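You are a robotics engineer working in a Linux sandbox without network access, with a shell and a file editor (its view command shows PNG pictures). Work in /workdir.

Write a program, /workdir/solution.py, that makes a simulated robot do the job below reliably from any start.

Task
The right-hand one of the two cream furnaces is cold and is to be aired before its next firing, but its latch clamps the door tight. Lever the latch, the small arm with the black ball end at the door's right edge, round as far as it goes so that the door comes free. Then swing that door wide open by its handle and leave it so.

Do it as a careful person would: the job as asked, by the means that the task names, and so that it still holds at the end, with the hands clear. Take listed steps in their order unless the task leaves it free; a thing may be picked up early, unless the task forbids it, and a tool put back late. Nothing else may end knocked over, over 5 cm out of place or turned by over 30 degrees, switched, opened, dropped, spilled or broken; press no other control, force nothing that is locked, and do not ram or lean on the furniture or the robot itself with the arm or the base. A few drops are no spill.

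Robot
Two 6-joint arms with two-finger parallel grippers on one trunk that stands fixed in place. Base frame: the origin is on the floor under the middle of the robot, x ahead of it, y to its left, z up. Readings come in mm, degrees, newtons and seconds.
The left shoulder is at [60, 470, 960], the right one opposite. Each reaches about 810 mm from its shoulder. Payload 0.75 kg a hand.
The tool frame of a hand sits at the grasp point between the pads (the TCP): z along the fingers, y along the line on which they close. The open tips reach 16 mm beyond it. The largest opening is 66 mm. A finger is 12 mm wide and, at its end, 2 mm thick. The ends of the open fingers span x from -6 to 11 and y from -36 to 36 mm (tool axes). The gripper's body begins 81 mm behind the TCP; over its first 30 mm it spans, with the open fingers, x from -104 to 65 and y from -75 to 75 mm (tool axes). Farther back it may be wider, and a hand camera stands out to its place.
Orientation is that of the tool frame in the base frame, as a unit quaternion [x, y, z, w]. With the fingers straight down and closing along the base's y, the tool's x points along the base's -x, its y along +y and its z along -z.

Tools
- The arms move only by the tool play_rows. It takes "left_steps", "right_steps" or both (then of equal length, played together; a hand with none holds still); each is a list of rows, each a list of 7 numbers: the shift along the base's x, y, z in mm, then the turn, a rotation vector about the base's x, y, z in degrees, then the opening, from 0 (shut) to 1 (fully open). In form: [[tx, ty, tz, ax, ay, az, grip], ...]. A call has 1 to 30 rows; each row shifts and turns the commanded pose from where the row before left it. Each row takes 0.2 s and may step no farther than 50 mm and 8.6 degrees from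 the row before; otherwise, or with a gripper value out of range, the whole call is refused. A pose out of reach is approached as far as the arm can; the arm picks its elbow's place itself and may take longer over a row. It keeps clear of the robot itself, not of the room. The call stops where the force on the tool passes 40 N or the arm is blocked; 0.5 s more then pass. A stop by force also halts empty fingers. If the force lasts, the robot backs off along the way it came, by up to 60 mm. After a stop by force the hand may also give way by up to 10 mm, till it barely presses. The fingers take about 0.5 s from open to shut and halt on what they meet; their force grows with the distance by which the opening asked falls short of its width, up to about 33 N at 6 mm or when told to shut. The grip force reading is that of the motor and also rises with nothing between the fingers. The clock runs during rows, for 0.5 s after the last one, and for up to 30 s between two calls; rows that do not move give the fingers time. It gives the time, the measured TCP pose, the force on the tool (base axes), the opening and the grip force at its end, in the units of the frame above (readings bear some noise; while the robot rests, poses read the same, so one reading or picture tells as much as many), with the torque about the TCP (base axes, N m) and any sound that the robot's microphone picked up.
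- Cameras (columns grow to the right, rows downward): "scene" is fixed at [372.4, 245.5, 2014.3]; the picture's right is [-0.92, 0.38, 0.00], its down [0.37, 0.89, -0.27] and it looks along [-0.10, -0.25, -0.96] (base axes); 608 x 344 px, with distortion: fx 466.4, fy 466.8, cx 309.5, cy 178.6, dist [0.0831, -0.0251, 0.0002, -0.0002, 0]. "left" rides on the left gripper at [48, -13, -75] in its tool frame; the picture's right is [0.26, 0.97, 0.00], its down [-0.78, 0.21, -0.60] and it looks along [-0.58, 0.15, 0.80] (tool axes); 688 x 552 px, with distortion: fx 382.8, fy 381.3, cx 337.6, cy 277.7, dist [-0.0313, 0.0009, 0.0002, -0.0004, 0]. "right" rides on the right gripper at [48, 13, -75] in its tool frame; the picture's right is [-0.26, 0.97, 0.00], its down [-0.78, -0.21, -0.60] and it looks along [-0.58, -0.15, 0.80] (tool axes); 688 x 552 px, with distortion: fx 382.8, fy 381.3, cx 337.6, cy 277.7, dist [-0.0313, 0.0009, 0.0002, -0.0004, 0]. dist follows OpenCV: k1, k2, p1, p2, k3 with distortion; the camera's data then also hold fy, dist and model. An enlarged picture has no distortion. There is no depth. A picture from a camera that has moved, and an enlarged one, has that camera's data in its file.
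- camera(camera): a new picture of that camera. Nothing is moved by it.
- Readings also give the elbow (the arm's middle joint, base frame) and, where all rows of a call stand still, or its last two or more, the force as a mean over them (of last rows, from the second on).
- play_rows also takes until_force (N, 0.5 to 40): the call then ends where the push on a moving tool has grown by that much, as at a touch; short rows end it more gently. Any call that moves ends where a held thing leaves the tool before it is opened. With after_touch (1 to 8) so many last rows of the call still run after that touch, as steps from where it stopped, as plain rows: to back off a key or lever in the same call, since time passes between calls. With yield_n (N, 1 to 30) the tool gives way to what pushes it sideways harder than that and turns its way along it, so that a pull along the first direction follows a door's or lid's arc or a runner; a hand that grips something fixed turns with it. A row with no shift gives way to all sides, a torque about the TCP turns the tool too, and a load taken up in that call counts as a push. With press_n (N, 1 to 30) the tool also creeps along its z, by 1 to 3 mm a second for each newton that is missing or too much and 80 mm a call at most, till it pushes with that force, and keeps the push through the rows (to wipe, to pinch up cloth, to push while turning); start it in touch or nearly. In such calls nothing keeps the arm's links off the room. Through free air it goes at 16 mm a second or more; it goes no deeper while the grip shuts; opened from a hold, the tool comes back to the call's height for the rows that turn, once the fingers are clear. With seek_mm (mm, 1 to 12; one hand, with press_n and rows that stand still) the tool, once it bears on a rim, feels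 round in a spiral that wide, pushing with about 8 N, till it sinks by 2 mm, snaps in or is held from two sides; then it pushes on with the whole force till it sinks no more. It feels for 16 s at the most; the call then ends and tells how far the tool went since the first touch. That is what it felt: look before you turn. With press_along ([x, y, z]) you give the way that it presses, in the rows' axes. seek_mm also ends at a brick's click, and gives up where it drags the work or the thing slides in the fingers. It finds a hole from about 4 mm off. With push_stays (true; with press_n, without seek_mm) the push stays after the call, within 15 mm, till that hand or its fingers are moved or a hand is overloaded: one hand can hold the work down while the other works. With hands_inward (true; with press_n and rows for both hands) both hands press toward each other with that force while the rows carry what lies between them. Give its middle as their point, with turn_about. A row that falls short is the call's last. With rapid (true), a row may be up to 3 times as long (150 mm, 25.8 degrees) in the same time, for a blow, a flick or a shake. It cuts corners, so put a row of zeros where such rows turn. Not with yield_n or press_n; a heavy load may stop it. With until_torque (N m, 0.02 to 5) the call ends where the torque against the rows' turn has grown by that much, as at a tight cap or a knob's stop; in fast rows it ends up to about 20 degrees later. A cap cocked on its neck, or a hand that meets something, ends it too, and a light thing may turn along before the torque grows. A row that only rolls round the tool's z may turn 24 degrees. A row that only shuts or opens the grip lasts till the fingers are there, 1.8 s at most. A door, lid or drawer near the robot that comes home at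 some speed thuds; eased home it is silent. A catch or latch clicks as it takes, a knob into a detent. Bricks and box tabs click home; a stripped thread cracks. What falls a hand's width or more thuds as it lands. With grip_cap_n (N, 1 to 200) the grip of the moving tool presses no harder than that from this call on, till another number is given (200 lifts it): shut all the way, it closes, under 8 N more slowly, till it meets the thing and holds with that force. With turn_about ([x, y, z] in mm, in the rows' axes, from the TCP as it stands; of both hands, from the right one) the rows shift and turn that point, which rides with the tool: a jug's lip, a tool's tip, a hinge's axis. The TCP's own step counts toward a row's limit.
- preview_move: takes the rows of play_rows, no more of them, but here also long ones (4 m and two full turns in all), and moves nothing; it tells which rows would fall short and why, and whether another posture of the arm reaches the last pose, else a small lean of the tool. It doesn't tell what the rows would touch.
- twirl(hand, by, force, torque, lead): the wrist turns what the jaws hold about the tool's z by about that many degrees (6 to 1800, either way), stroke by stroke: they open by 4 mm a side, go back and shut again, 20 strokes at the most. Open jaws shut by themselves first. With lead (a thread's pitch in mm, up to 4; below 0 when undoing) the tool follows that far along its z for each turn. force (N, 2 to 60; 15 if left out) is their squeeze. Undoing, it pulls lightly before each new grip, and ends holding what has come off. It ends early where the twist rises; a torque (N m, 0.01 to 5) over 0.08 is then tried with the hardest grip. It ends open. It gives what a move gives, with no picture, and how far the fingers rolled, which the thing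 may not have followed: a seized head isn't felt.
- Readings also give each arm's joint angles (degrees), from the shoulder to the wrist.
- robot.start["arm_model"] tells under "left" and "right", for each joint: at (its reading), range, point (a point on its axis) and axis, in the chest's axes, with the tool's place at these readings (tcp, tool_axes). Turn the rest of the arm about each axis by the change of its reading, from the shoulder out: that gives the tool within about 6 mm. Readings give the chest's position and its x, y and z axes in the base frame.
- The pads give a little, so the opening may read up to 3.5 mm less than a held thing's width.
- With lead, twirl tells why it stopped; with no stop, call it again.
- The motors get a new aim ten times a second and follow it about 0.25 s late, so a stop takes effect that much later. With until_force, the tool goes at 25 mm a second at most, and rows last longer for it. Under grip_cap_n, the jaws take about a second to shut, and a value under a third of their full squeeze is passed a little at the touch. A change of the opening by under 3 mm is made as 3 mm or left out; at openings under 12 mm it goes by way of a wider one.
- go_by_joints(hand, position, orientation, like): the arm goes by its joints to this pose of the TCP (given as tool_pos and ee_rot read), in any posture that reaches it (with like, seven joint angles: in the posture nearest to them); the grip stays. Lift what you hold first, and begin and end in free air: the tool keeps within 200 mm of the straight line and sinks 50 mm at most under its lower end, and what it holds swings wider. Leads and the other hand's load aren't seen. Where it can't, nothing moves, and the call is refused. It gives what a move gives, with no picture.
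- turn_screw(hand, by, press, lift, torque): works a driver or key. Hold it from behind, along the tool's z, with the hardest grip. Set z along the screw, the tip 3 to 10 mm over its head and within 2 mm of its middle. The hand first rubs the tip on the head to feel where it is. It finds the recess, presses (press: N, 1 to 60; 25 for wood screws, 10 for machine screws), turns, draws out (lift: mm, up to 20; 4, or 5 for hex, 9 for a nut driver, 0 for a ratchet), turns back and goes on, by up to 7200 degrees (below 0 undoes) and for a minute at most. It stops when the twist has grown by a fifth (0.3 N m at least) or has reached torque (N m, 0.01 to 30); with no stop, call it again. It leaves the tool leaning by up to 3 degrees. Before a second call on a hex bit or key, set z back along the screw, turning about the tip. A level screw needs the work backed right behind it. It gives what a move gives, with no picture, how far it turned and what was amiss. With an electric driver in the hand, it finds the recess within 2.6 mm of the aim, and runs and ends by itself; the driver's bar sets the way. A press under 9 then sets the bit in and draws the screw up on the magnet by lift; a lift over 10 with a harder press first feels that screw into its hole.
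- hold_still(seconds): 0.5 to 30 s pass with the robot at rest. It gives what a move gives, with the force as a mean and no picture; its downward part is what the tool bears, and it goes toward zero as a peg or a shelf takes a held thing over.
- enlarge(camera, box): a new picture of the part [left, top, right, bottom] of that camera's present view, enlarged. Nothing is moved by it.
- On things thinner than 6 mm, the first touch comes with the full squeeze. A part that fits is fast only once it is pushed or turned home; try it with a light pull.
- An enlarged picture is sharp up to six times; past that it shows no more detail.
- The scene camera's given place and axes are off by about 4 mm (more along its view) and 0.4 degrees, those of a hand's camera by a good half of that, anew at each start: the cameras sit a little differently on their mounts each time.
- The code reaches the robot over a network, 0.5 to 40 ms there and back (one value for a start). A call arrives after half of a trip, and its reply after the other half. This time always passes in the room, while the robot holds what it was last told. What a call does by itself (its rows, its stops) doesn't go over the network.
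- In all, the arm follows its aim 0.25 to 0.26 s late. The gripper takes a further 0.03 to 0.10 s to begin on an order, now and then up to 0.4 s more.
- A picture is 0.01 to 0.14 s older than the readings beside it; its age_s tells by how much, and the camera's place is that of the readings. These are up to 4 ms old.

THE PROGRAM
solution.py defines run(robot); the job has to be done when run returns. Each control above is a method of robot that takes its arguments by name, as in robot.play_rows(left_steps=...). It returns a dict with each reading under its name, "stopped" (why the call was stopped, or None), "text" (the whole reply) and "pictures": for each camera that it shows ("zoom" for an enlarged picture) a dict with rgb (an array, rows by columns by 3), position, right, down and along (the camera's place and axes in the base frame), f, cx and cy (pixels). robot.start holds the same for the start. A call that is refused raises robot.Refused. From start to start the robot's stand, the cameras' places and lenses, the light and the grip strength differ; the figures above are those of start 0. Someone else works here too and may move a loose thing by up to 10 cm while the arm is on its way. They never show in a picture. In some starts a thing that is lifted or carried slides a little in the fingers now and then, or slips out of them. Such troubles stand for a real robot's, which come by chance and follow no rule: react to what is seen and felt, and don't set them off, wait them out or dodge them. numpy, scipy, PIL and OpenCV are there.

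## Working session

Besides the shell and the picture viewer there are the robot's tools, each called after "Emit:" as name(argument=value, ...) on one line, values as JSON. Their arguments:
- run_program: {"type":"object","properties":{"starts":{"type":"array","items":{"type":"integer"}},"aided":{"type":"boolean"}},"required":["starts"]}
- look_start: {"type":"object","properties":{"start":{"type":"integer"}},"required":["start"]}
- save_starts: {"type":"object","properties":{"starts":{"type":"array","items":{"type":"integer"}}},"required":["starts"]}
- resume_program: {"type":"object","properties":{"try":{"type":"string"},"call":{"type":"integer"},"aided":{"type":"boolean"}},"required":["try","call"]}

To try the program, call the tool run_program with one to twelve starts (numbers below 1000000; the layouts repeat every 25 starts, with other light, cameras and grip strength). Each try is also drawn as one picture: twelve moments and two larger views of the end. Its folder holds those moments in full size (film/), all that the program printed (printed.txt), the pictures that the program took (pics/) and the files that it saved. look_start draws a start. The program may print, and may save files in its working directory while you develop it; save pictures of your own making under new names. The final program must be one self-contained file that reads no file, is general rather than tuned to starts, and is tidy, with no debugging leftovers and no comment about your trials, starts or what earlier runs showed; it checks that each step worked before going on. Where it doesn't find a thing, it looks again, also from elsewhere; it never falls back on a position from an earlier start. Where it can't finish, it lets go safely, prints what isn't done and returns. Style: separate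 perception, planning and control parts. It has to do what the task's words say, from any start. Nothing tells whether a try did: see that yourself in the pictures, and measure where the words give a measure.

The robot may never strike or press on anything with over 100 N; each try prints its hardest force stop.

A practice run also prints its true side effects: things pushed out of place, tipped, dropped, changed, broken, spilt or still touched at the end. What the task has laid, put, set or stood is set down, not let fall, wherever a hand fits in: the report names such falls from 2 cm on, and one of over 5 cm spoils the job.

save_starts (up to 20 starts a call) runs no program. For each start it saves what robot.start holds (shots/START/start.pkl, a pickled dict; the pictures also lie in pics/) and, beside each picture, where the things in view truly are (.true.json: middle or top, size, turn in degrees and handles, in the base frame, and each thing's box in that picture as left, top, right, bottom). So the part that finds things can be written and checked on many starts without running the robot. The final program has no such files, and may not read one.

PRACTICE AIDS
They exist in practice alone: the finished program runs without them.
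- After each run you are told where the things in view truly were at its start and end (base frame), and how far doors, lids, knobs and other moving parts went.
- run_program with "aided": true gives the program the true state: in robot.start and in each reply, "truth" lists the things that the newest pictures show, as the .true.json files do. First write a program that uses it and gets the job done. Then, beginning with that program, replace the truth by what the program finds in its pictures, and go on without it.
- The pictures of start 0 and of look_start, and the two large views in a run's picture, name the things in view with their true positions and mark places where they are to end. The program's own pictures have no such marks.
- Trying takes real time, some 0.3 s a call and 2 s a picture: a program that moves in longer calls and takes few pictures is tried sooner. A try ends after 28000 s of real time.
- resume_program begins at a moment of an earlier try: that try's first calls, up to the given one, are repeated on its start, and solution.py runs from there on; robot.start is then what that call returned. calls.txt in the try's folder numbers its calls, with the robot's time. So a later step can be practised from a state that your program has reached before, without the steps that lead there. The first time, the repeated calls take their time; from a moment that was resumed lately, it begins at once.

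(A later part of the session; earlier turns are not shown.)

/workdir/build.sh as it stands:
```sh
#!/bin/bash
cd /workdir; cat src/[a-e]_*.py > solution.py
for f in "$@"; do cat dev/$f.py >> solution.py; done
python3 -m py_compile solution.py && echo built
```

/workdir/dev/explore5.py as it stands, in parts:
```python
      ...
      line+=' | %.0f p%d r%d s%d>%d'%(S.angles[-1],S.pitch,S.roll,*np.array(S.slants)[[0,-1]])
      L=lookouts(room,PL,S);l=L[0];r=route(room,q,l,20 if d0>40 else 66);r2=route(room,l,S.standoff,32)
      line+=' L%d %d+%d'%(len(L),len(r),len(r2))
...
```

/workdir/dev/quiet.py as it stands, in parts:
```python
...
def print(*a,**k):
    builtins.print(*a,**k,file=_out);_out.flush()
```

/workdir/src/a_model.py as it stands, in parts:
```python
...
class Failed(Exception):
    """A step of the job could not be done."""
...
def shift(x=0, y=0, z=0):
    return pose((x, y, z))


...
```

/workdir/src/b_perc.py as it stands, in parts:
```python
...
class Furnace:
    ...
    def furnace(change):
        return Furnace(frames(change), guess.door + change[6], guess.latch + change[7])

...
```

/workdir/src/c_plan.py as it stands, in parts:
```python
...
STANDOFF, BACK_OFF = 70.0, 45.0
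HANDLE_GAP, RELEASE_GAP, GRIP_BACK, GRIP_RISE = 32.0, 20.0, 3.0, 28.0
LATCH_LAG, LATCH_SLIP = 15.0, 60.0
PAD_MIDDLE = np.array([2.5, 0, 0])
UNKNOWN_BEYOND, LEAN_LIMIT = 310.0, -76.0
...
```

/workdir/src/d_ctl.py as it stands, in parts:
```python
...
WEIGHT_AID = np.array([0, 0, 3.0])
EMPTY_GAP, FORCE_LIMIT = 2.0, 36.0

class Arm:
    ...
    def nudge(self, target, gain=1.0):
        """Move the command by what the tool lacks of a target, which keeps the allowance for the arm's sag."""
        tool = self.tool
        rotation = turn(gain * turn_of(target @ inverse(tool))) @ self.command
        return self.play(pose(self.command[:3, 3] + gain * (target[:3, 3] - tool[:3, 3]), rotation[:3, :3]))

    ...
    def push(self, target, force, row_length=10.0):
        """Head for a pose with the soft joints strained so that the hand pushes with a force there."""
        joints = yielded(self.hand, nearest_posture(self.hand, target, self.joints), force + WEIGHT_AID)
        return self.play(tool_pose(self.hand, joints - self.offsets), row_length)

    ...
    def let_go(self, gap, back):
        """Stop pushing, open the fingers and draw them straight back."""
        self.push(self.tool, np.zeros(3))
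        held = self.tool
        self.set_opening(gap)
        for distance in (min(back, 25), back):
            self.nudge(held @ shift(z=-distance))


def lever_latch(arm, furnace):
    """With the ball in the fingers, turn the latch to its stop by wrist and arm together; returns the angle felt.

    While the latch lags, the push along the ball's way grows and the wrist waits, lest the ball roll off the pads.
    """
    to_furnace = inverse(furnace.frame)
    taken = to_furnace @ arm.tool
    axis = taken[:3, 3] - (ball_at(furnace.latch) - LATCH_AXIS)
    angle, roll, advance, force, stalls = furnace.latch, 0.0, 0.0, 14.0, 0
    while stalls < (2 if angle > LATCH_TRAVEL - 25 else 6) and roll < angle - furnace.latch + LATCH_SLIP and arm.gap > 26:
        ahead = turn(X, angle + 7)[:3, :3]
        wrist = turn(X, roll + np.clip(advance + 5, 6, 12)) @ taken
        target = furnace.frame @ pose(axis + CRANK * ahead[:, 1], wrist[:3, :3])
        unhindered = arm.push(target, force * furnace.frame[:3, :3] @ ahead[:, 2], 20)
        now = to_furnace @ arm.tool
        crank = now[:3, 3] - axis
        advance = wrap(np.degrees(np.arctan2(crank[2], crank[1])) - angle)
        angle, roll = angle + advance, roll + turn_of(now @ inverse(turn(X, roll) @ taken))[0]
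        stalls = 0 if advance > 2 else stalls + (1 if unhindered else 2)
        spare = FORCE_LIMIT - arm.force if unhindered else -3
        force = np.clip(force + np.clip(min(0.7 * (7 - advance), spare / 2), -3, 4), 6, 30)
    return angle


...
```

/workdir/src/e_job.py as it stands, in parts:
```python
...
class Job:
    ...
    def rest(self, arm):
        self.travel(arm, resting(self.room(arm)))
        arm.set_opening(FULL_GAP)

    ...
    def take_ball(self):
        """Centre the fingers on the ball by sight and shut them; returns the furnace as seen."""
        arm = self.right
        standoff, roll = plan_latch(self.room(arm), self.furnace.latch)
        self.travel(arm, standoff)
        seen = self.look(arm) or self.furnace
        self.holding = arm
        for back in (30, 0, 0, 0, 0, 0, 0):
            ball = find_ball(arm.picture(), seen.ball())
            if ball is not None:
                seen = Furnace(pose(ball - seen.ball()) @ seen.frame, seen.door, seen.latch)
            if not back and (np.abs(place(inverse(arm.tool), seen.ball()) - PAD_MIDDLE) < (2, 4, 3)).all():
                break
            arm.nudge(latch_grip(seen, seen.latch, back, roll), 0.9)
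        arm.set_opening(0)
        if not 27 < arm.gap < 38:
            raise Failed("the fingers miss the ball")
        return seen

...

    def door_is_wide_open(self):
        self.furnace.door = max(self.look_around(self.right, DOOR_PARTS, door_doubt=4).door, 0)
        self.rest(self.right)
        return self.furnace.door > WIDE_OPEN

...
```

```bash
cd /workdir && cat > dev/padstat.py <<'E'
import re,sys,numpy as np
rows=[]
for d in sys.argv[1:]:
    ball=None;pg=66;held=False;g0=None
    for l in open(d+'/out.txt'):
        if l.startswith('HELD'): held=True
        m=re.match(r'BALL \[([^]]*)\]',l)
        if m:
            ball=np.array(m.group(1).split(),float)
            if held: rows.append((ball[2],ball[0],pg,'end',d[5:]));held=False
        m=re.match(r'\s+r .* gap (\S+) q',l)
        if m:
            g=float(m.group(1));held=False
            if pg>60 and 27<g<38 and ball is not None and ball[2]<15: rows.append((ball[2],ball[0],g,'shut',d[5:]));ball=None
            pg=g
for r in sorted(rows): print('z %.1f x %.1f gap %.1f %s %s'%r)
E
python3 dev/padstat.py runs/02[789]_* runs/030_* runs/033_* | column -c 200
```

```text
bash: column: command not found
Exception ignored on flushing sys.stdout:
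BrokenPipeError: [Errno 32] Broken pipe
```

```bash
cd /workdir && python3 dev/padstat.py runs/02[789]_* runs/030_* runs/033_* | paste - - -
```

```text
z -6.6 x -2.2 gap 30.4 end 033_start45	z -5.9 x -2.0 gap 31.2 end 028_start4	z -5.6 x -2.4 gap 30.8 end 028_start11
z -5.0 x -1.8 gap 31.1 end 033_start45	z -4.0 x -4.7 gap 30.4 end 029_start10	z -4.0 x -4.7 gap 31.9 shut 029_start10
z -3.9 x -2.3 gap 30.4 end 027_start8	z -3.9 x -2.3 gap 31.9 shut 027_start8	z -3.8 x -6.7 gap 30.3 end 030_start33
z -3.8 x -6.7 gap 32.0 shut 030_start33	z -3.8 x -2.8 gap 30.2 end 028_start2	z -3.6 x -3.8 gap 30.2 end 028_start6
z -3.4 x -6.5 gap 30.4 end 033_start33	z -3.4 x -6.5 gap 32.0 shut 033_start33	z -3.3 x -4.4 gap 31.2 end 028_start19
z -3.2 x -4.5 gap 30.6 end 030_start27	z -3.2 x -4.5 gap 32.0 shut 030_start27	z -3.1 x -4.6 gap 30.2 end 029_start24
z -3.1 x -4.6 gap 32.1 shut 029_start24	z -2.9 x -6.0 gap 30.2 end 030_start42	z -2.9 x -6.0 gap 32.0 shut 030_start42
z -2.9 x -3.7 gap 30.9 end 029_start0	z -2.9 x -3.7 gap 31.9 shut 029_start0	z -2.6 x -8.1 gap 30.2 end 030_start17
z -2.6 x -8.1 gap 32.0 shut 030_start17	z -2.4 x -4.7 gap 30.5 end 027_start5	z -2.4 x -4.7 gap 32.1 shut 027_start5
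z -2.3 x -7.7 gap 30.2 end 029_start17	z -2.3 x -7.7 gap 32.0 shut 029_start17	z -2.2 x -8.3 gap 30.2 end 033_start17
z -2.2 x -8.3 gap 32.0 shut 033_start17	z -1.5 x -6.6 gap 30.6 end 033_start47	z -1.5 x -6.6 gap 31.9 shut 033_start47
z -1.4 x -6.7 gap 30.3 end 029_start13	z -1.4 x -6.7 gap 31.8 shut 029_start13	z -1.2 x -8.5 gap 30.5 end 027_start19
z -1.2 x -8.5 gap 32.0 shut 027_start19	z -1.1 x 0.8 gap 31.3 shut 027_start8	z -1.0 x -6.3 gap 29.2 end 027_start2
z -1.0 x -6.3 gap 32.0 shut 027_start2	z -0.8 x 4.3 gap 33.1 shut 033_start45	z -0.7 x 4.4 gap 30.8 shut 029_start10
z -0.6 x -2.9 gap 30.4 end 033_start15	z -0.6 x -2.9 gap 32.0 shut 033_start15	z -0.6 x 3.5 gap 30.2 shut 029_start24
z -0.6 x 3.8 gap 30.2 shut 030_start17	z -0.6 x 4.1 gap 30.4 shut 030_start42	z -0.6 x 6.0 gap 33.5 shut 030_start44
z -0.5 x -5.0 gap 31.4 end 030_start44	z -0.5 x -2.9 gap 30.4 end 030_start15	z -0.5 x -2.9 gap 32.0 shut 030_start15
z -0.4 x 3.5 gap 31.2 shut 030_start33	z -0.3 x 2.8 gap 31.3 shut 030_start27	z -0.3 x 3.4 gap 33.3 shut 028_start4
z -0.2 x -3.7 gap 30.4 end 028_start15	z -0.2 x -0.5 gap 31.8 shut 033_start49	z -0.2 x -0.5 gap 33.6 end 033_start49
z -0.1 x 3.8 gap 30.8 shut 028_start6	z 0.0 x -6.2 gap 32.1 end 029_start4	z 0.0 x -6.2 gap 32.1 shut 029_start4
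z 0.0 x 0.4 gap 30.8 shut 027_start5	z 0.0 x 1.8 gap 31.7 shut 028_start2	z -0.0 x 2.6 gap 33.2 shut 028_start19
z 0.2 x 3.0 gap 33.2 shut 028_start11	z 0.3 x 3.3 gap 33.2 shut 033_start45	z 0.4 x -4.7 gap 31.5 end 029_start22
z 0.4 x -4.7 gap 31.8 shut 029_start22	z 0.4 x 4.0 gap 30.2 shut 029_start17	z 0.5 x -7.5 gap 31.9 shut 033_start45
z 0.5 x -7.5 gap 32.0 end 033_start45	z 0.6 x -6.8 gap 30.4 end 030_start44	z 0.6 x -6.8 gap 32.1 shut 030_start44
z 0.6 x 3.5 gap 30.2 shut 033_start17	z 0.8 x 3.2 gap 33.5 shut 030_start44	z 1.3 x -2.4 gap 32.1 shut 029_start20
z 1.3 x -2.4 gap 32.8 end 029_start20	z 1.7 x 4.3 gap 33.5 shut 033_start45	z 1.8 x 2.0 gap 30.4 shut 033_start15
z 2.0 x -4.0 gap 31.8 end 030_start44	z 2.0 x -0.4 gap 33.5 shut 027_start19	z 2.1 x -8.7 gap 27.4 end 027_start2
z 2.1 x 1.4 gap 33.6 shut 029_start22	z 2.1 x 2.1 gap 30.4 shut 028_start15	z 2.1 x 3.8 gap 33.2 shut 033_start49
z 2.3 x 2.9 gap 32.5 shut 033_start33	z 2.4 x 1.8 gap 33.5 shut 030_start44	z 2.4 x 2.4 gap 31.7 shut 033_start47
z 2.5 x 2.9 gap 30.4 shut 030_start15	z 2.6 x -1.3 gap 32.0 shut 027_start2	z 2.6 x 2.7 gap 31.8 shut 029_start13
z 2.7 x 0.3 gap 32.8 shut 027_start2	z 2.8 x 2.8 gap 33.6 shut 029_start4	z 2.8 x 2.9 gap 33.3 shut 029_start0
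z 2.9 x 3.2 gap 33.3 shut 029_start20		
```

```bash
cd /workdir && python3 - <<'E'
p='src/c_plan.py';s=open(p).read()
s=s.replace("PAD_MIDDLE = np.array([2.5, 0, 0])","PAD_MIDDLE = np.array([3.0, 0, 5])")
s=s.replace("HANDLE_GAP, RELEASE_GAP, GRIP_BACK, GRIP_RISE = 32.0,","HANDLE_GAP, RELEASE_GAP, GRIP_BACK, GRIP_RISE = 44.0,")
open(p,'w').write(s)
p='src/d_ctl.py';s=open(p).read()
s=s.replace('''        for distance in (min(back, 25), back):
            self.nudge(held @ shift(z=-distance))
''','''        self.nudge(held @ shift(z=-back / 2))
        for _ in range(3):
            if self.nudge(held @ shift(z=-back)):
                return
        raise Failed(f"the {self.hand} hand does not come away")
''')
open(p,'w').write(s)
p='src/e_job.py';s=open(p).read()
s=s.replace('''    def door_is_wide_open(self):
''','''    def door_is_wide_open(self):
        """Measure the door's angle with the left hand clear of it, then draw the right arm in too."""
        self.rest(self.left)
''')
s=s.replace("< (2, 4, 3)).all()","< (2, 4, 2)).all()")
open(p,'w').write(s)
E
cat dev/latchonly.py; ./build.sh hooks latchonly; sed -i 's/route(room,l,S.standoff,32)/route(room,l,S.standoff,HANDLE_GAP)/' dev/explore5.py; (for s in 1 2 3 4; do python3 dev/explore5.py $s CCCCCABD > /tmp/e5_$s.txt 2>&1 & done; wait; cat /tmp/e5_*.txt)
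```

```text
def run(robot):
    job = Job(robot)
    print(job.achieve(job.find_furnace, job.furnace_is_there, 2), job.achieve(job.free_latch, job.latch_is_round, 7))
built
C [397.4 298.3] [-1.7  0.5  0.2 -2.1  1.   1.1] | 98 p40 r0 s-6>-42 L8 2+1 home2
C [397.2 295.1] [-1.  -0.1 -0.2  2.4  0.1 -0.9] | 82 p40 r0 s3>33 L7 2+1 | 98 p55 r180 s-18>-33 L15 1+1 home1
C [392.9 294. ] [ -0.4   0.6   0.5 -10.8  -3.2  -0.5] | 84 p40 r0 s3>42 L7 2+1 | 94 p55 r180 s-24>-39 L8 2+1 home1
C [394.3 295.9] [ 2.8 -0.6 -0.2  8.2  1.1  2. ] | 85 p40 r0 s3>42 L7 2+1 | 94 p55 r180 s-21>-30 L7 2+1 home1
C [393.9 288.4] [ 0.1 -0.6 -0.3 -0.3 -1.6 -0.3] | 83 p40 r0 s3>33 L7 2+1 | 99 p55 r180 s-18>-39 L15 2+1 home2
A [596.4 245.1] [ 0.8  0.4  0.2 -3.3  1.2 -1.5] | 110 p10 r0 s0>39 L8 2+1 home1
B [549.5 240.7] [-0.  -0.6 -0.2  0.2  0.5 -2.9] | 110 p40 r0 s3>9 L7 2+1 home1
D [591.6 195.8] [ 0.3  0.4 -0.8  1.   2.1 -0.9] | 110 p10 r0 s0>27 L8 2+1 home1
C [396.8 292.9] [-3.2  0.9  0.6 -1.3  1.3  0.8] | 99 p40 r0 s-3>-42 L8 2+1 home2
C [393.8 298.9] [-0.4 -0.4  0.2 -0.4  0.9 -1.8] | 81 p40 r0 s3>30 L7 2+1 | 97 p55 r180 s-18>-33 L15 1+1 home1
C [396.5 291.4] [ 0.2  0.2  0.2 -4.   1.3  6.2] | 99 p40 r0 s-3>-39 L8 2+1 home2
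C [389.4 288.1] [1.1 0.1 0.5 2.9 0.4 0.9] | 83 p40 r0 s3>33 L8 2+1 | 98 p55 r180 s-18>-30 L16 2+1 home1
C [395.3 298.5] [-0.5  0.1  0.9 -3.1 -1.8 -1.7] | 81 p40 r0 s3>30 L7 2+1 | 97 p55 r180 s-18>-39 L16 1+1 home1
A [599.9 244.1] [-2.4  0.6  0.5 -5.7  0.3  3.6] | 110 p10 r0 s0>39 L8 2+1 home1
B [546.4 249. ] [ 0.4 -0.1 -0.4  2.6 -0.3 -0.5] | 110 p40 r0 s3>6 L8 2+1 home1
D [595.6 197.6] [-2.  -1.2  0.6  0.3  2.6 -0. ] | 110 p10 r0 s0>27 L8 2+1 home1
C [404.2 284.8] [-0.7 -0.2 -0.1 -8.1 -0.4 -2.6] | 101 p40 r0 s-6>-42 L8 2+1 home2
C [409.3 295.9] [-0.4 -0.3 -0.5 -1.6  0.8 -0.7] | 99 p40 r0 s-6>-39 L8 2+1 home2
C [399.8 294.2] [ 2.   0.3 -0.3 -0.7  0.9  5.8] | 98 p40 r0 s-6>-42 L8 2+1 home2
C [394.9 294. ] [-1.2 -0.1  0.4  2.3  0.2  2. ] | 82 p40 r0 s3>33 L7 2+1 | 98 p55 r180 s-18>-36 L16 1+1 home2
C [384.7 299.1] [-2.2  0.1  0.4 -1.8 -1.8  0.1] | 83 p40 r0 s3>42 L7 2+1 | 93 p55 r180 s-27>-39 L7 2+1 home1
A [595.8 250.6] [ 0.3  0.6 -0.1 -3.7  1.   1.7] | 110 p10 r0 s0>42 L8 2+1 home1
B [545.1 241.9] [-3.2  0.3  0.2 -6.6  0.1 -2.9] | 110 p40 r0 s3>9 L7 2+1 home1
D [599.  186.9] [ 0.9  0.6 -1.1 -2.   0.6 -1.8] | 110 p10 r0 s0>21 L8 2+1 home1
C [393.4 294.3] [ 0.9 -0.8 -0.  -2.5  0.3 -4.8] | 82 p40 r0 s3>30 L7 2+1 | 98 p55 r180 s-18>-39 L16 1+1 home2
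C [397.  295.9] [ 0.4  0.3 -0.7  9.  -3.3  3.3] | 84 p40 r0 s3>42 L7 2+1 | 93 p55 r180 s-24>-36 L7 2+1 home1
C [394.7 291.5] [-0.9  0.2 -0.1  5.9 -3.1 -0. ] | 84 p40 r0 s3>39 L7 2+1 | 96 p55 r180 s-21>-39 L7 1+1 home1
C [392.4 298.1] [-0.4  0.1 -0.7  3.9  0.3  3. ] | 84 p40 r0 s3>42 L7 2+1 | 95 p55 r180 s-24>-39 L7 2+2 home1
C [399.8 291.1] [-0.3  0.4  0.4 -2.8 -1.  -2.4] | 99 p40 r0 s-6>-39 L8 2+1 home2
A [593.7 244. ] [ 2.7 -0.3 -0.1  1.8 -1.6 -1.1] | 110 p10 r0 s0>36 L8 2+1 home1
B [546.1 248.1] [ 1.8 -0.2  0.1  3.4  1.1  3.2] | 110 p40 r0 s3>12 L7 2+1 home1
D [596.7 194.9] [-1.3  0.6 -0.4 -5.   3.5 -0.4] | 110 p10 r0 s0>30 L8 2+1 home1
```

Emit:
run_program(starts=[44,45,17,2], aided=true)

```text
start 44: the program ran to its end; ended at 149 s after 147 calls; force stops 5, the hardest at 40 N; side effects: furnace2 door was not taken as far as it goes; picture: runs/036_start44/film.png
truly, at the start (base frame, mm): right furnace latch middle [352.0, -81.0, 1066.0], turned to -0.0 degrees (shut 0.0, open 120.0); right furnace door middle [396.0, 108.0, 1073.0], turned to 0.0 degrees (shut 0.0, open 110.0); left furnace latch middle [352.0, 453.0, 1066.0], turned to -0.0 degrees (shut 0.0, open 120.0); left furnace door middle [396.0, 642.0, 1073.0], turned to 0.0 degrees (shut 0.0, open 110.0); left furnace controller power switch middle [483.0, 499.0, 1367.0], turned to 24.0 degrees (shut 0.0, open 24.0); left furnace controller heat dial middle [474.0, 599.0, 1366.0], turned to 0.0 degrees (shut 0.0, open 120.0); left furnace controller stop key middle [481.0, 709.0, 1342.0], slid to -0.0 (shut 0.0, open 3.0); right furnace controller start key middle [481.0, 208.0, 1342.0], slid to -0.0 (shut 0.0, open 3.0); right furnace controller stop key middle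 [481.0, 175.0, 1342.0], slid to -0.0 (shut 0.0, open 3.0); left furnace controller middle [644.0, 634.0, 1360.0], turned -90.0 degrees
truly, at the end (base frame, mm): right furnace latch middle [352.0, -114.0, 1085.0], turned to 120.0 degrees (shut 0.0, open 120.0); right furnace door middle [396.0, 108.0, 1073.0], turned to 0.0 degrees (shut 0.0, open 110.0); left furnace latch middle [352.0, 453.0, 1066.0], turned to -0.0 degrees (shut 0.0, open 120.0); left furnace door middle [396.0, 642.0, 1073.0], turned to 0.0 degrees (shut 0.0, open 110.0); right furnace controller power switch middle [483.0, -35.0, 1367.0], turned to 24.0 degrees (shut 0.0, open 24.0); left furnace controller heat dial middle [474.0, 599.0, 1366.0], turned to 0.0 degrees (shut 0.0, open 120.0); right furnace controller heat dial middle [474.0, 65.0, 1366.0], turned to 0.0 degrees (shut 0.0, open 120.0); left furnace controller power switch middle [483.0, 499.0, 1367.0], turned to 24.0 degrees (shut 0.0, open 24.0); left furnace controller stop key middle [481.0, 709.0, 1342.0], slid to -0.0 (shut 0.0, open 3.0); left furnace controller start key middle [481.0, 742.0, 1342.0], slid to -0.0 (shut 0.0, open 3.0)
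truly, parts that move: right furnace latch turns from 0 (shut) to 120 (open) degrees: -0 at the start, -0 to 120 on the way, 120 at the end; right furnace door turns from 0 (shut) to 110 (open) degrees: 0 at the start, 0 to 0 on the way, 0 at the end; left furnace latch turns from 0 (shut) to 120 (open) degrees: -0 at the start, -0 to -0 on the way, -0 at the end; left furnace door turns from 0 (shut) to 110 (open) degrees: 0 at the start, 0 to 0 on the way, 0 at the end; left furnace controller power switch turns from 0 (shut) to 24 (open) degrees: 24 at the start, 24 to 24 on the way, 24 at the end; left furnace controller heat dial turns from 0 (shut) to 120 (open) degrees: 0 at the start, 0 to 0 on the way, 0 at the end; left furnace controller stop key slides from 0 (shut) to 3 (open) mm: -0 at the start, -0 to -0 on the way, -0 at the end; right furnace controller start key slides from 0 (shut) to 3 (open) mm: -0 at the start, -0 to -0 on the way, -0 at the end
True True

start 45: the program ran to its end; ended at 80 s after 74 calls; force stops 0; side effects: furnace2 door was not taken as far as it goes; picture: runs/036_start45/film.png
truly, at the start (base frame, mm): right furnace latch middle [352.0, -81.0, 1066.0], turned to -0.0 degrees (shut 0.0, open 120.0); right furnace door middle [396.0, 108.0, 1073.0], turned to 0.0 degrees (shut 0.0, open 110.0); left furnace latch middle [352.0, 453.0, 1066.0], turned to -0.0 degrees (shut 0.0, open 120.0); left furnace door middle [396.0, 642.0, 1073.0], turned to -0.0 degrees (shut 0.0, open 110.0)
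truly, at the end (base frame, mm): right furnace latch middle [352.0, -114.0, 1085.0], turned to 120.0 degrees (shut 0.0, open 120.0); right furnace door middle [396.0, 108.0, 1073.0], turned to 0.0 degrees (shut 0.0, open 110.0); left furnace latch middle [352.0, 453.0, 1066.0], turned to -0.0 degrees (shut 0.0, open 120.0); left furnace door middle [396.0, 642.0, 1073.0], turned to -0.0 degrees (shut 0.0, open 110.0); right furnace controller power switch middle [483.0, -35.0, 1367.0], turned to 24.0 degrees (shut 0.0, open 24.0); left furnace controller heat dial middle [474.0, 599.0, 1366.0], turned to 0.0 degrees (shut 0.0, open 120.0); left furnace controller power switch middle [483.0, 499.0, 1367.0], turned to 24.0 degrees (shut 0.0, open 24.0); left furnace controller stop key middle [481.0, 709.0, 1342.0], slid to -0.0 (shut 0.0, open 3.0); left furnace controller start key middle [481.0, 742.0, 1342.0], slid to -0.0 (shut 0.0, open 3.0)
truly, parts that move: right furnace latch turns from 0 (shut) to 120 (open) degrees: -0 at the start, -0 to 120 on the way, 120 at the end; right furnace door turns from 0 (shut) to 110 (open) degrees: 0 at the start, 0 to 0 on the way, 0 at the end; left furnace latch turns from 0 (shut) to 120 (open) degrees: -0 at the start, -0 to -0 on the way, -0 at the end; left furnace door turns from 0 (shut) to 110 (open) degrees: -0 at the start, -0 to -0 on the way, -0 at the end; left furnace controller power switch turns from 0 (shut) to 24 (open) degrees: 24 at the start, 24 to 24 on the way, 24 at the end; right furnace controller start key slides from 0 (shut) to 3 (open) mm: -0 at the start, -0 to -0 on the way, -0 at the end; right furnace controller stop key slides from 0 (shut) to 3 (open) mm: -0 at the start, -0 to -0 on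 the way, -0 at the end; right furnace controller heat dial turns from 0 (shut) to 120 (open) degrees: 0 at the start, 0 to 0 on the way, 0 at the end
True True

start 17: the program ran to its end; ended at 84 s after 76 calls; force stops 0; side effects: furnace2 door was not taken as far as it goes; picture: runs/036_start17/film.png
truly, at the start (base frame, mm): right furnace latch middle [352.0, -81.0, 1066.0], turned to -0.0 degrees (shut 0.0, open 120.0); right furnace door middle [396.0, 108.0, 1073.0], turned to 0.0 degrees (shut 0.0, open 110.0); left furnace latch middle [352.0, 453.0, 1066.0], turned to -0.0 degrees (shut 0.0, open 120.0); left furnace door middle [396.0, 642.0, 1073.0], turned to 0.0 degrees (shut 0.0, open 110.0); right furnace controller start key middle [481.0, 208.0, 1342.0], slid to -0.0 (shut 0.0, open 3.0); right furnace controller stop key middle [481.0, 175.0, 1342.0], slid to -0.0 (shut 0.0, open 3.0)
truly, at the end (base frame, mm): right furnace latch middle [352.0, -114.0, 1085.0], turned to 120.0 degrees (shut 0.0, open 120.0); right furnace door middle [396.0, 108.0, 1073.0], turned to 0.0 degrees (shut 0.0, open 110.0); left furnace latch middle [352.0, 453.0, 1066.0], turned to -0.0 degrees (shut 0.0, open 120.0); left furnace door middle [396.0, 642.0, 1073.0], turned to 0.0 degrees (shut 0.0, open 110.0); right furnace controller power switch middle [483.0, -35.0, 1367.0], turned to 24.0 degrees (shut 0.0, open 24.0); right furnace controller heat dial middle [474.0, 65.0, 1366.0], turned to 0.0 degrees (shut 0.0, open 120.0); left furnace controller heat dial middle [474.0, 599.0, 1366.0], turned to 0.0 degrees (shut 0.0, open 120.0); left furnace controller stop key middle [481.0, 709.0, 1342.0], slid to -0.0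 (shut 0.0, open 3.0); left furnace controller power switch middle [483.0, 499.0, 1367.0], turned to 24.0 degrees (shut 0.0, open 24.0); left furnace controller start key middle [481.0, 742.0, 1342.0], slid to -0.0 (shut 0.0, open 3.0)
truly, parts that move: right furnace latch turns from 0 (shut) to 120 (open) degrees: -0 at the start, -0 to 120 on the way, 120 at the end; right furnace door turns from 0 (shut) to 110 (open) degrees: 0 at the start, 0 to 0 on the way, 0 at the end; left furnace latch turns from 0 (shut) to 120 (open) degrees: -0 at the start, -0 to -0 on the way, -0 at the end; left furnace door turns from 0 (shut) to 110 (open) degrees: 0 at the start, 0 to 0 on the way, 0 at the end; right furnace controller start key slides from 0 (shut) to 3 (open) mm: -0 at the start, -0 to -0 on the way, -0 at the end; right furnace controller stop key slides from 0 (shut) to 3 (open) mm: -0 at the start, -0 to -0 on the way, -0 at the end; right furnace controller heat dial turns from 0 (shut) to 120 (open) degrees: 0 at the start, 0 to 0 on the way, 0 at the end; right furnace controller power switch turns from 0 (shut) to 24 (open) degrees: 24 at the start, 24 to 24 on the way, 24 at the end
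True True

start 2: the program ran to its end; ended at 82 s after 74 calls; force stops 0; side effects: furnace2 door was not taken as far as it goes; picture: runs/036_start2/film.png
truly, at the start (base frame, mm): right furnace latch middle [352.0, -81.0, 1066.0], turned to -0.0 degrees (shut 0.0, open 120.0); right furnace door middle [396.0, 108.0, 1073.0], turned to 0.0 degrees (shut 0.0, open 110.0); left furnace latch middle [352.0, 453.0, 1066.0], turned to -0.0 degrees (shut 0.0, open 120.0); left furnace door middle [396.0, 642.0, 1073.0], turned to 0.0 degrees (shut 0.0, open 110.0)
truly, at the end (base frame, mm): right furnace latch middle [352.0, -114.0, 1085.0], turned to 120.0 degrees (shut 0.0, open 120.0); right furnace door middle [396.0, 108.0, 1073.0], turned to 0.0 degrees (shut 0.0, open 110.0); left furnace latch middle [352.0, 453.0, 1066.0], turned to -0.0 degrees (shut 0.0, open 120.0); left furnace door middle [396.0, 642.0, 1073.0], turned to 0.0 degrees (shut 0.0, open 110.0); right furnace controller power switch middle [483.0, -35.0, 1367.0], turned to 24.0 degrees (shut 0.0, open 24.0); left furnace controller heat dial middle [474.0, 599.0, 1366.0], turned to 0.0 degrees (shut 0.0, open 120.0); left furnace controller power switch middle [483.0, 499.0, 1367.0], turned to 24.0 degrees (shut 0.0, open 24.0); left furnace controller stop key middle [481.0, 709.0, 1342.0], slid to -0.0 (shut 0.0, open 3.0)
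truly, parts that move: right furnace latch turns from 0 (shut) to 120 (open) degrees: -0 at the start, -0 to 120 on the way, 120 at the end; right furnace door turns from 0 (shut) to 110 (open) degrees: 0 at the start, 0 to 0 on the way, 0 at the end; left furnace latch turns from 0 (shut) to 120 (open) degrees: -0 at the start, -0 to -0 on the way, -0 at the end; left furnace door turns from 0 (shut) to 110 (open) degrees: 0 at the start, 0 to 0 on the way, 0 at the end; right furnace controller start key slides from 0 (shut) to 3 (open) mm: -0 at the start, -0 to -0 on the way, -0 at the end; right furnace controller stop key slides from 0 (shut) to 3 (open) mm: -0 at the start, -0 to -0 on the way, -0 at the end; right furnace controller heat dial turns from 0 (shut) to 120 (open) degrees: 0 at the start, 0 to 0 on the way, 0 at the end; left furnace controller stop key slides from 0 (shut) to 3 (open) mm: -0 at the start, -0 to -0 on the way, -0 at the end
True True
```

```bash
cd /workdir && python3 dev/sum.py runs/036_*; python3 dev/padstat.py runs/036_*; for s in 44; do sed -n '/>> take_ball/,$p' runs/036_start$s/out.txt | grep -E "push|gap 3|FIT" | cut -c1-175 | sed 's/  r //; s/D -\?0.0//; s/STOP.*/STOP/; s/q \[[^]]* \(-\?[0-9]*\.\)\]/\1/'; done
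```

```text
036_start17 #1 m.92 e6 #2 m.98 e65 #3 m.87 e12 #4 m.93 e5 gap33.1 [22 pushes max 23 -> L120.0 D0.0] #6 m.91 e2 l120.3(g127.0)
036_start2 #1 m.94 e5 #2 m.88 e34 #3 m.86 e11 #4 m.94 e13 gap33.5 [20 pushes max 24 -> L120.0 D0.0] #6 m.90 e1 l120.2(g111.8)
036_start44 #1 m.92 e7 #2 m.88 e17 #3 m.87 e9 #4 m.95 e16 gap33.5 STOP40 [15 pushes max 27 -> L54.1 D0.0] #6 m.90 e2 l53.7(g47.8) #7 m.90 e4 gap33.5 STOP40 STOP40 [10 pushes max 23 -> L66.8 D0.0] #9 m.90 e1 l66.8(g63.2) #10 m.88 e4 gap33.5 [11 pushes max 20 -> L82.8 D0.0] #12 m.92 e1 l82.9(g81.7) #13 m.84 e4 gap33.5 STOP40 STOP40 [10 pushes max 21 -> L120.0 D0.0] #15 m.91 e1 l120.6(g117.2)
036_start45 #1 m.92 e7 #2 m.88 e36 #3 m.87 e14 #4 m.92 e4 gap33.5 [22 pushes max 26 -> L120.0 D0.0] #6 m.91 e1 l119.9(g121.7)
z -0.0 x -6.9 gap 30.6 end 036_start17
z 2.6 x -7.9 gap 32.0 end 036_start45
z 3.8 x -3.4 gap 31.3 end 036_start2
z 4.0 x 4.1 gap 33.5 shut 036_start44
z 4.1 x 2.8 gap 33.5 shut 036_start44
z 4.2 x -3.1 gap 32.3 end 036_start44
z 4.4 x -3.0 gap 32.5 end 036_start44
z 4.6 x -4.4 gap 31.6 end 036_start44
z 4.7 x 4.2 gap 33.5 shut 036_start45
z 5.3 x 2.7 gap 33.5 shut 036_start2
z 5.9 x -3.9 gap 31.9 end 036_start44
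z 6.1 x 3.2 gap 33.5 shut 036_start44
z 6.3 x 4.2 gap 33.1 shut 036_start17
z 6.9 x 2.7 gap 33.5 shut 036_start44
FIT 4 match 0.95 door -0.0 latch -0.0 guess -0.0 -0.0 dhandle [  7.3 -13.6   1.7] drot [-0.4 -0.9 -2.4] at [ 408.6  279.6 1065.6]
 t 55.9 p [ 310.2  -73.4 1065. ] lag [0.6 1.3 3.6] F [-3.7, -14.9, 1.9] gap 33.5 -160. L -0.0  
push14.0 t 56.9 p [ 310.3  -74.3 1065.7] lag [ 0.5 -3.7 31.3] F [-2.5, -4.9, -14.6] gap 33.6 -156. L 0.1  
push17.8 t 57.6 p [ 310.   -75.1 1066.3] lag [ 1.3 -4.9 37.8] F [-4.6, -7.1, -19.8] gap 33.6 -152. L 1.3  
push21.7 t 58.3 p [ 309.9  -75.5 1067.1] lag [ 1.9 -6.8 44. ] F [-4.0, -3.8, -22.3] gap 33.6 -148. L 3.8  
push25.3 t 59.1 p [ 310.   -75.9 1069.1] lag [ 2.5 -9.1 48.6] F [-4.7, -7.4, -27.3] gap 33.5 -143. L 9.0  
push26.9 t 60.1 p [ 309.7  -76.7 1072.1] lag [  4.5 -12.1  49.5] F [-4.1, 2.4, -25.9] gap 33.5 -136. L 16.0  
push26.9 t 61.0 p [ 309.9  -78.1 1075.4] lag [  6.4 -15.2  47.5] F [-4.7, 17.6, -23.0] gap 33.5 -126. L 25.0  
push25.9 t 62.0 p [ 310.1  -80.1 1079. ] lag [  8.2 -17.7  43. ] F [-5.0, 16.2, -20.9] gap 33.5 -117. L 34.1  
push24.0 t 62.9 p [ 310.2  -82.5 1082. ] lag [  9.7 -19.8  37. ] F [-4.5, 29.1, -16.7] gap 33.5 -108. L 43.4  
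push22.8 t 63.9 p [ 310.2  -85.3 1083.4] lag [ 10.8 -21.   32.8] F [-3.5, 30.3, -14.4] gap 33.5 -98. L 50.6  
push22.7 t 65.3 p [ 310.   -86.4 1081.1] lag [ 11.9 -24.   33.2] F [0.5, -1.3, -1.4] gap 33.0 -88. L 51.5  STOP
push21.2 t 66.4 p [ 310.4  -87.  1080.7] lag [ 10.6 -20.9  32.6] F [-6.1, 30.9, -21.0] gap 32.8 -85. L 51.9  
push20.2 t 67.2 p [ 310.3  -87.  1080.4] lag [ 10.3 -20.2  31.9] F [-6.4, 31.1, -20.9] gap 32.5 -82. L 52.4  
push19.2 t 68.0 p [ 310.4  -87.2 1079.6] lag [  9.7 -18.6  31.9] F [-5.8, 24.7, -21.5] gap 32.1 -79. L 52.9  
push20.6 t 68.7 p [ 310.4  -87.5 1079.2] lag [ 10.2 -19.1  33.8] F [-5.0, 21.6, -23.3] gap 31.6 -76. L 53.8  
push0.0 t 70.2 p [ 310.3  -87.2 1079.1] lag [ 0.  -0.7  5. ] F [1.3, -6.9, -3.8] gap 31.5 -76. L 54.1  
FIT 6 match 0.90 door -0.0 latch 53.7 guess -0.0 47.8 dhandle [-0.4  1.4 -2. ] drot [0.1 0.1 0.4] at [ 385.   294.3 1064. ]
FIT 7 match 0.90 door 0.0 latch 53.7 guess -0.0 53.7 dhandle [ 0.6  3.8 -1.9] drot [ 0.6 -0.   0.6] at [ 385.3  296.1 1067. ]
 t 84.6 p [ 312.1  -85.6 1088. ] lag [ 0.4 -3.2 19.4] F [-4.0, 1.2, -1.9] gap 33.5 -108. L 53.9  
push14.0 t 85.6 p [ 311.9  -87.3 1087.3] lag [  8.1 -16.7  19.9] F [0.0, 22.2, -0.2] gap 33.6 -104. L 54.3  
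push17.5 t 86.3 p [ 311.6  -88.6 1087.7] lag [ 10.5 -20.4  22.1] F [-2.2, 23.8, -1.7] gap 33.6 -99. L 57.4  
push20.3 t 87.3 p [ 311.5  -90.  1087.6] lag [ 12.5 -23.7  23.5] F [-3.2, 30.2, -2.8] gap 33.6 -93. L 60.4  
push23.1 t 88.1 p [ 311.5  -91.4 1087.2] lag [ 14.2 -26.9  24.8] F [-4.1, 35.7, -3.7] gap 33.6 -87. L 62.9  
push23.0 t 88.8 p [ 311.6  -92.2 1086.1] lag [ 14.3 -27.4  24.7] F [-4.8, 38.0, -3.8] gap 33.5 -82. L 63.6  
push21.7 t 89.5 p [ 311.5  -91.5 1085.8] lag [ 13.8 -27.   23.9] F [0.6, 0.8, -0.4] gap 33.3 -82. L 63.6  STOP
push20.2 t 90.4 p [ 311.6  -92.3 1085.3] lag [ 12.7 -23.5  24.3] F [-1.8, 35.1, -13.7] gap 33.0 -78. L 64.1  
push19.4 t 91.2 p [ 311.4  -92.8 1084.5] lag [ 12.5 -22.6  24.1] F [-1.1, 36.0, -13.1] gap 32.8 -74. L 65.5  
push18.2 t 92.1 p [ 311.3  -92.6 1084. ] lag [ 12.  -21.6  23.8] F [1.4, -0.5, 0.3] gap 32.5 -72. L 66.8  STOP
push0.0 t 92.9 p [ 311.4  -92.6 1084. ] lag [-0.2 -0.4  4.9] F [2.3, 3.0, 0.8] gap 32.3 -72. L 66.8  
FIT 9 match 0.90 door 0.0 latch 66.8 guess 0.0 63.2 dhandle [-0.6 -0.4 -1.1] drot [-0.3  0.1  0.1] at [ 387.3  293.  1062.3]
FIT 10 match 0.88 door 0.0 latch 66.8 guess 0.0 66.8 dhandle [ 0.1  3.9 -2.2] drot [0.5 0.2 0.2] at [ 387.1  296.3 1065.9]
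 t 107.8 p [ 312.1  -90.6 1092.7] lag [ 1.  -1.  17.8] F [-2.5, -6.1, -1.3] gap 33.5 -96. L 66.8  
push14.0 t 108.8 p [ 311.7  -92.1 1091.6] lag [  9.1 -18.   14.9] F [1.2, 26.3, 0.0] gap 33.6 -91. L 67.0  
push17.3 t 109.5 p [ 311.8  -94.1 1091.7] lag [ 11.1 -21.   15.8] F [0.4, 29.8, -0.7] gap 33.6 -85. L 70.5  
push19.2 t 110.5 p [ 311.7  -95.6 1090.8] lag [ 12.5 -23.7  15.5] F [-0.9, 33.7, 0.7] gap 33.6 -77. L 73.9  
push20.3 t 111.2 p [ 311.7  -96.8 1089.8] lag [ 13.2 -25.2  15.4] F [-1.0, 38.3, -0.1] gap 33.6 -71. L 75.2  
push19.1 t 111.9 p [ 311.9  -97.4 1088.7] lag [ 12.4 -24.5  15. ] F [-0.7, 35.3, -0.2] gap 33.5 -66. L 77.1  
push19.5 t 112.7 p [ 311.9  -97.8 1088.2] lag [ 12.6 -24.8  15.2] F [-3.1, 34.4, -0.6] gap 33.3 -62. L 78.3  
push20.2 t 113.4 p [ 311.6  -97.8 1087.9] lag [ 13.3 -26.   15.1] F [-1.5, 38.6, -0.2] gap 33.0 -59. L 78.9  
push18.9 t 114.1 p [ 311.7  -98.  1087.5] lag [ 12.4 -24.3  15.4] F [-1.5, 34.9, 0.7] gap 32.9 -56. L 80.2  
push19.4 t 114.9 p [ 311.9  -98.3 1086.7] lag [ 12.5 -24.7  16.1] F [-1.3, 36.6, -0.8] gap 32.6 -52. L 81.4  
push19.1 t 115.6 p [ 311.9  -98.5 1086.3] lag [ 12.3 -24.4  16. ] F [0.0, 37.9, -0.2] gap 32.3 -49. L 82.8  
push0.0 t 116.8 p [ 311.9  -97.8 1086.3] lag [-0.1 -1.   4.8] F [2.9, 5.6, 2.6] gap 32.3 -49. L 82.8  
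FIT 12 match 0.92 door 0.0 latch 82.9 guess 0.0 81.7 dhandle [ 0.2 -0.6 -0.3] drot [-0.2  0.   0.2] at [ 387.1  293.1 1064. ]
FIT 13 match 0.84 door 0.0 latch 82.9 guess 0.0 82.9 dhandle [-0.9  3.4 -2.3] drot [0.3 0.2 0.2] at [ 386.7  296.4 1064.7]
 t 131.2 p [ 310.2  -99.2 1094. ] lag [ 0.3 -1.5 14.9] F [-2.3, -2.7, -0.6] gap 33.5 -79. L 83.3  
push14.0 t 132.2 p [ 310.3 -101.1 1093.2] lag [  8.9 -17.7   7.3] F [4.6, 25.5, 3.0] gap 33.5 -74. L 85.2  
push16.1 t 133.2 p [ 310.2 -102.7 1092. ] lag [ 10.2 -20.2   6.7] F [0.2, 29.0, 3.4] gap 33.6 -66. L 89.1  
push18.5 t 134.1 p [ 310.1 -104.5 1091.3] lag [ 11.6 -22.5   5.4] F [-0.3, 30.3, 3.6] gap 33.6 -59. L 93.3  
push20.5 t 135.0 p [ 310.3 -106.8 1090.3] lag [ 12.4 -24.    3.6] F [1.1, 31.2, 4.4] gap 33.5 -52. L 98.7  
push21.3 t 136.3 p [ 310.2 -108.9 1089.6] lag [ 12.5 -24.5  -0.1] F [1.7, 0.2, 0.1] gap 33.5 -43. L 106.3  STOP
push19.8 t 137.7 p [ 310.2 -110.7 1088. ] lag [ 11.3 -22.6  -1.5] F [2.8, 2.5, 0.7] gap 33.3 -34. L 111.9  STOP
push18.3 t 138.7 p [ 310.2 -112.1 1086.2] lag [ 10.  -21.   -2.7] F [2.2, 38.1, 4.1] gap 33.0 -24. L 117.1  
push17.1 t 139.7 p [ 310.3 -112.1 1085. ] lag [  8.6 -21.   -4.3] F [5.4, 36.2, 5.7] gap 32.5 -17. L 120.0  
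push16.6 t 140.4 p [ 310.2 -111.4 1084.4] lag [  8.3 -21.6  -4.2] F [5.3, 39.6, 4.9] gap 31.9 -12. L 120.0  
push0.0 t 141.7 p [ 309.9 -110.5 1084.5] lag [ 0.2 -1.2  4.6] F [6.7, -0.8, -0.3] gap 31.6 -12. L 120.0  
FIT 15 match 0.91 door 0.0 latch 120.6 guess 0.0 117.2 dhandle [ 0.3 -1.2  0.6] drot [-0.3 -0.1  0.1] at [ 387.9  292.6 1064.6]
```

```bash
cd /workdir && python3 - <<'E'
p='src/d_ctl.py';s=open(p).read()
s=s.replace('''        unhindered = arm.push(target, force * furnace.frame[:3, :3] @ ahead[:, 2], 20)
''','''        lift = np.interp(angle, (0, 35, 75, 105), (0, LATCH_LIFT, LATCH_LIFT, 0))
        unhindered = arm.push(target, force * furnace.frame[:3, :3] @ ahead[:, 2] + lift * Z, 20)
''')
s=s.replace("EMPTY_GAP, FORCE_LIMIT = 2.0, 36.0","EMPTY_GAP, FORCE_LIMIT, LATCH_LIFT = 2.0, 36.0, 10.0")
s=s.replace('''lest the ball roll off the pads.
''','''lest the ball roll off the pads.
    While the ball climbs, some lift makes up for the friction in the joints that raise the hand.
''')
open(p,'w').write(s)
E
./build.sh hooks latchonly
```

```text
built
```

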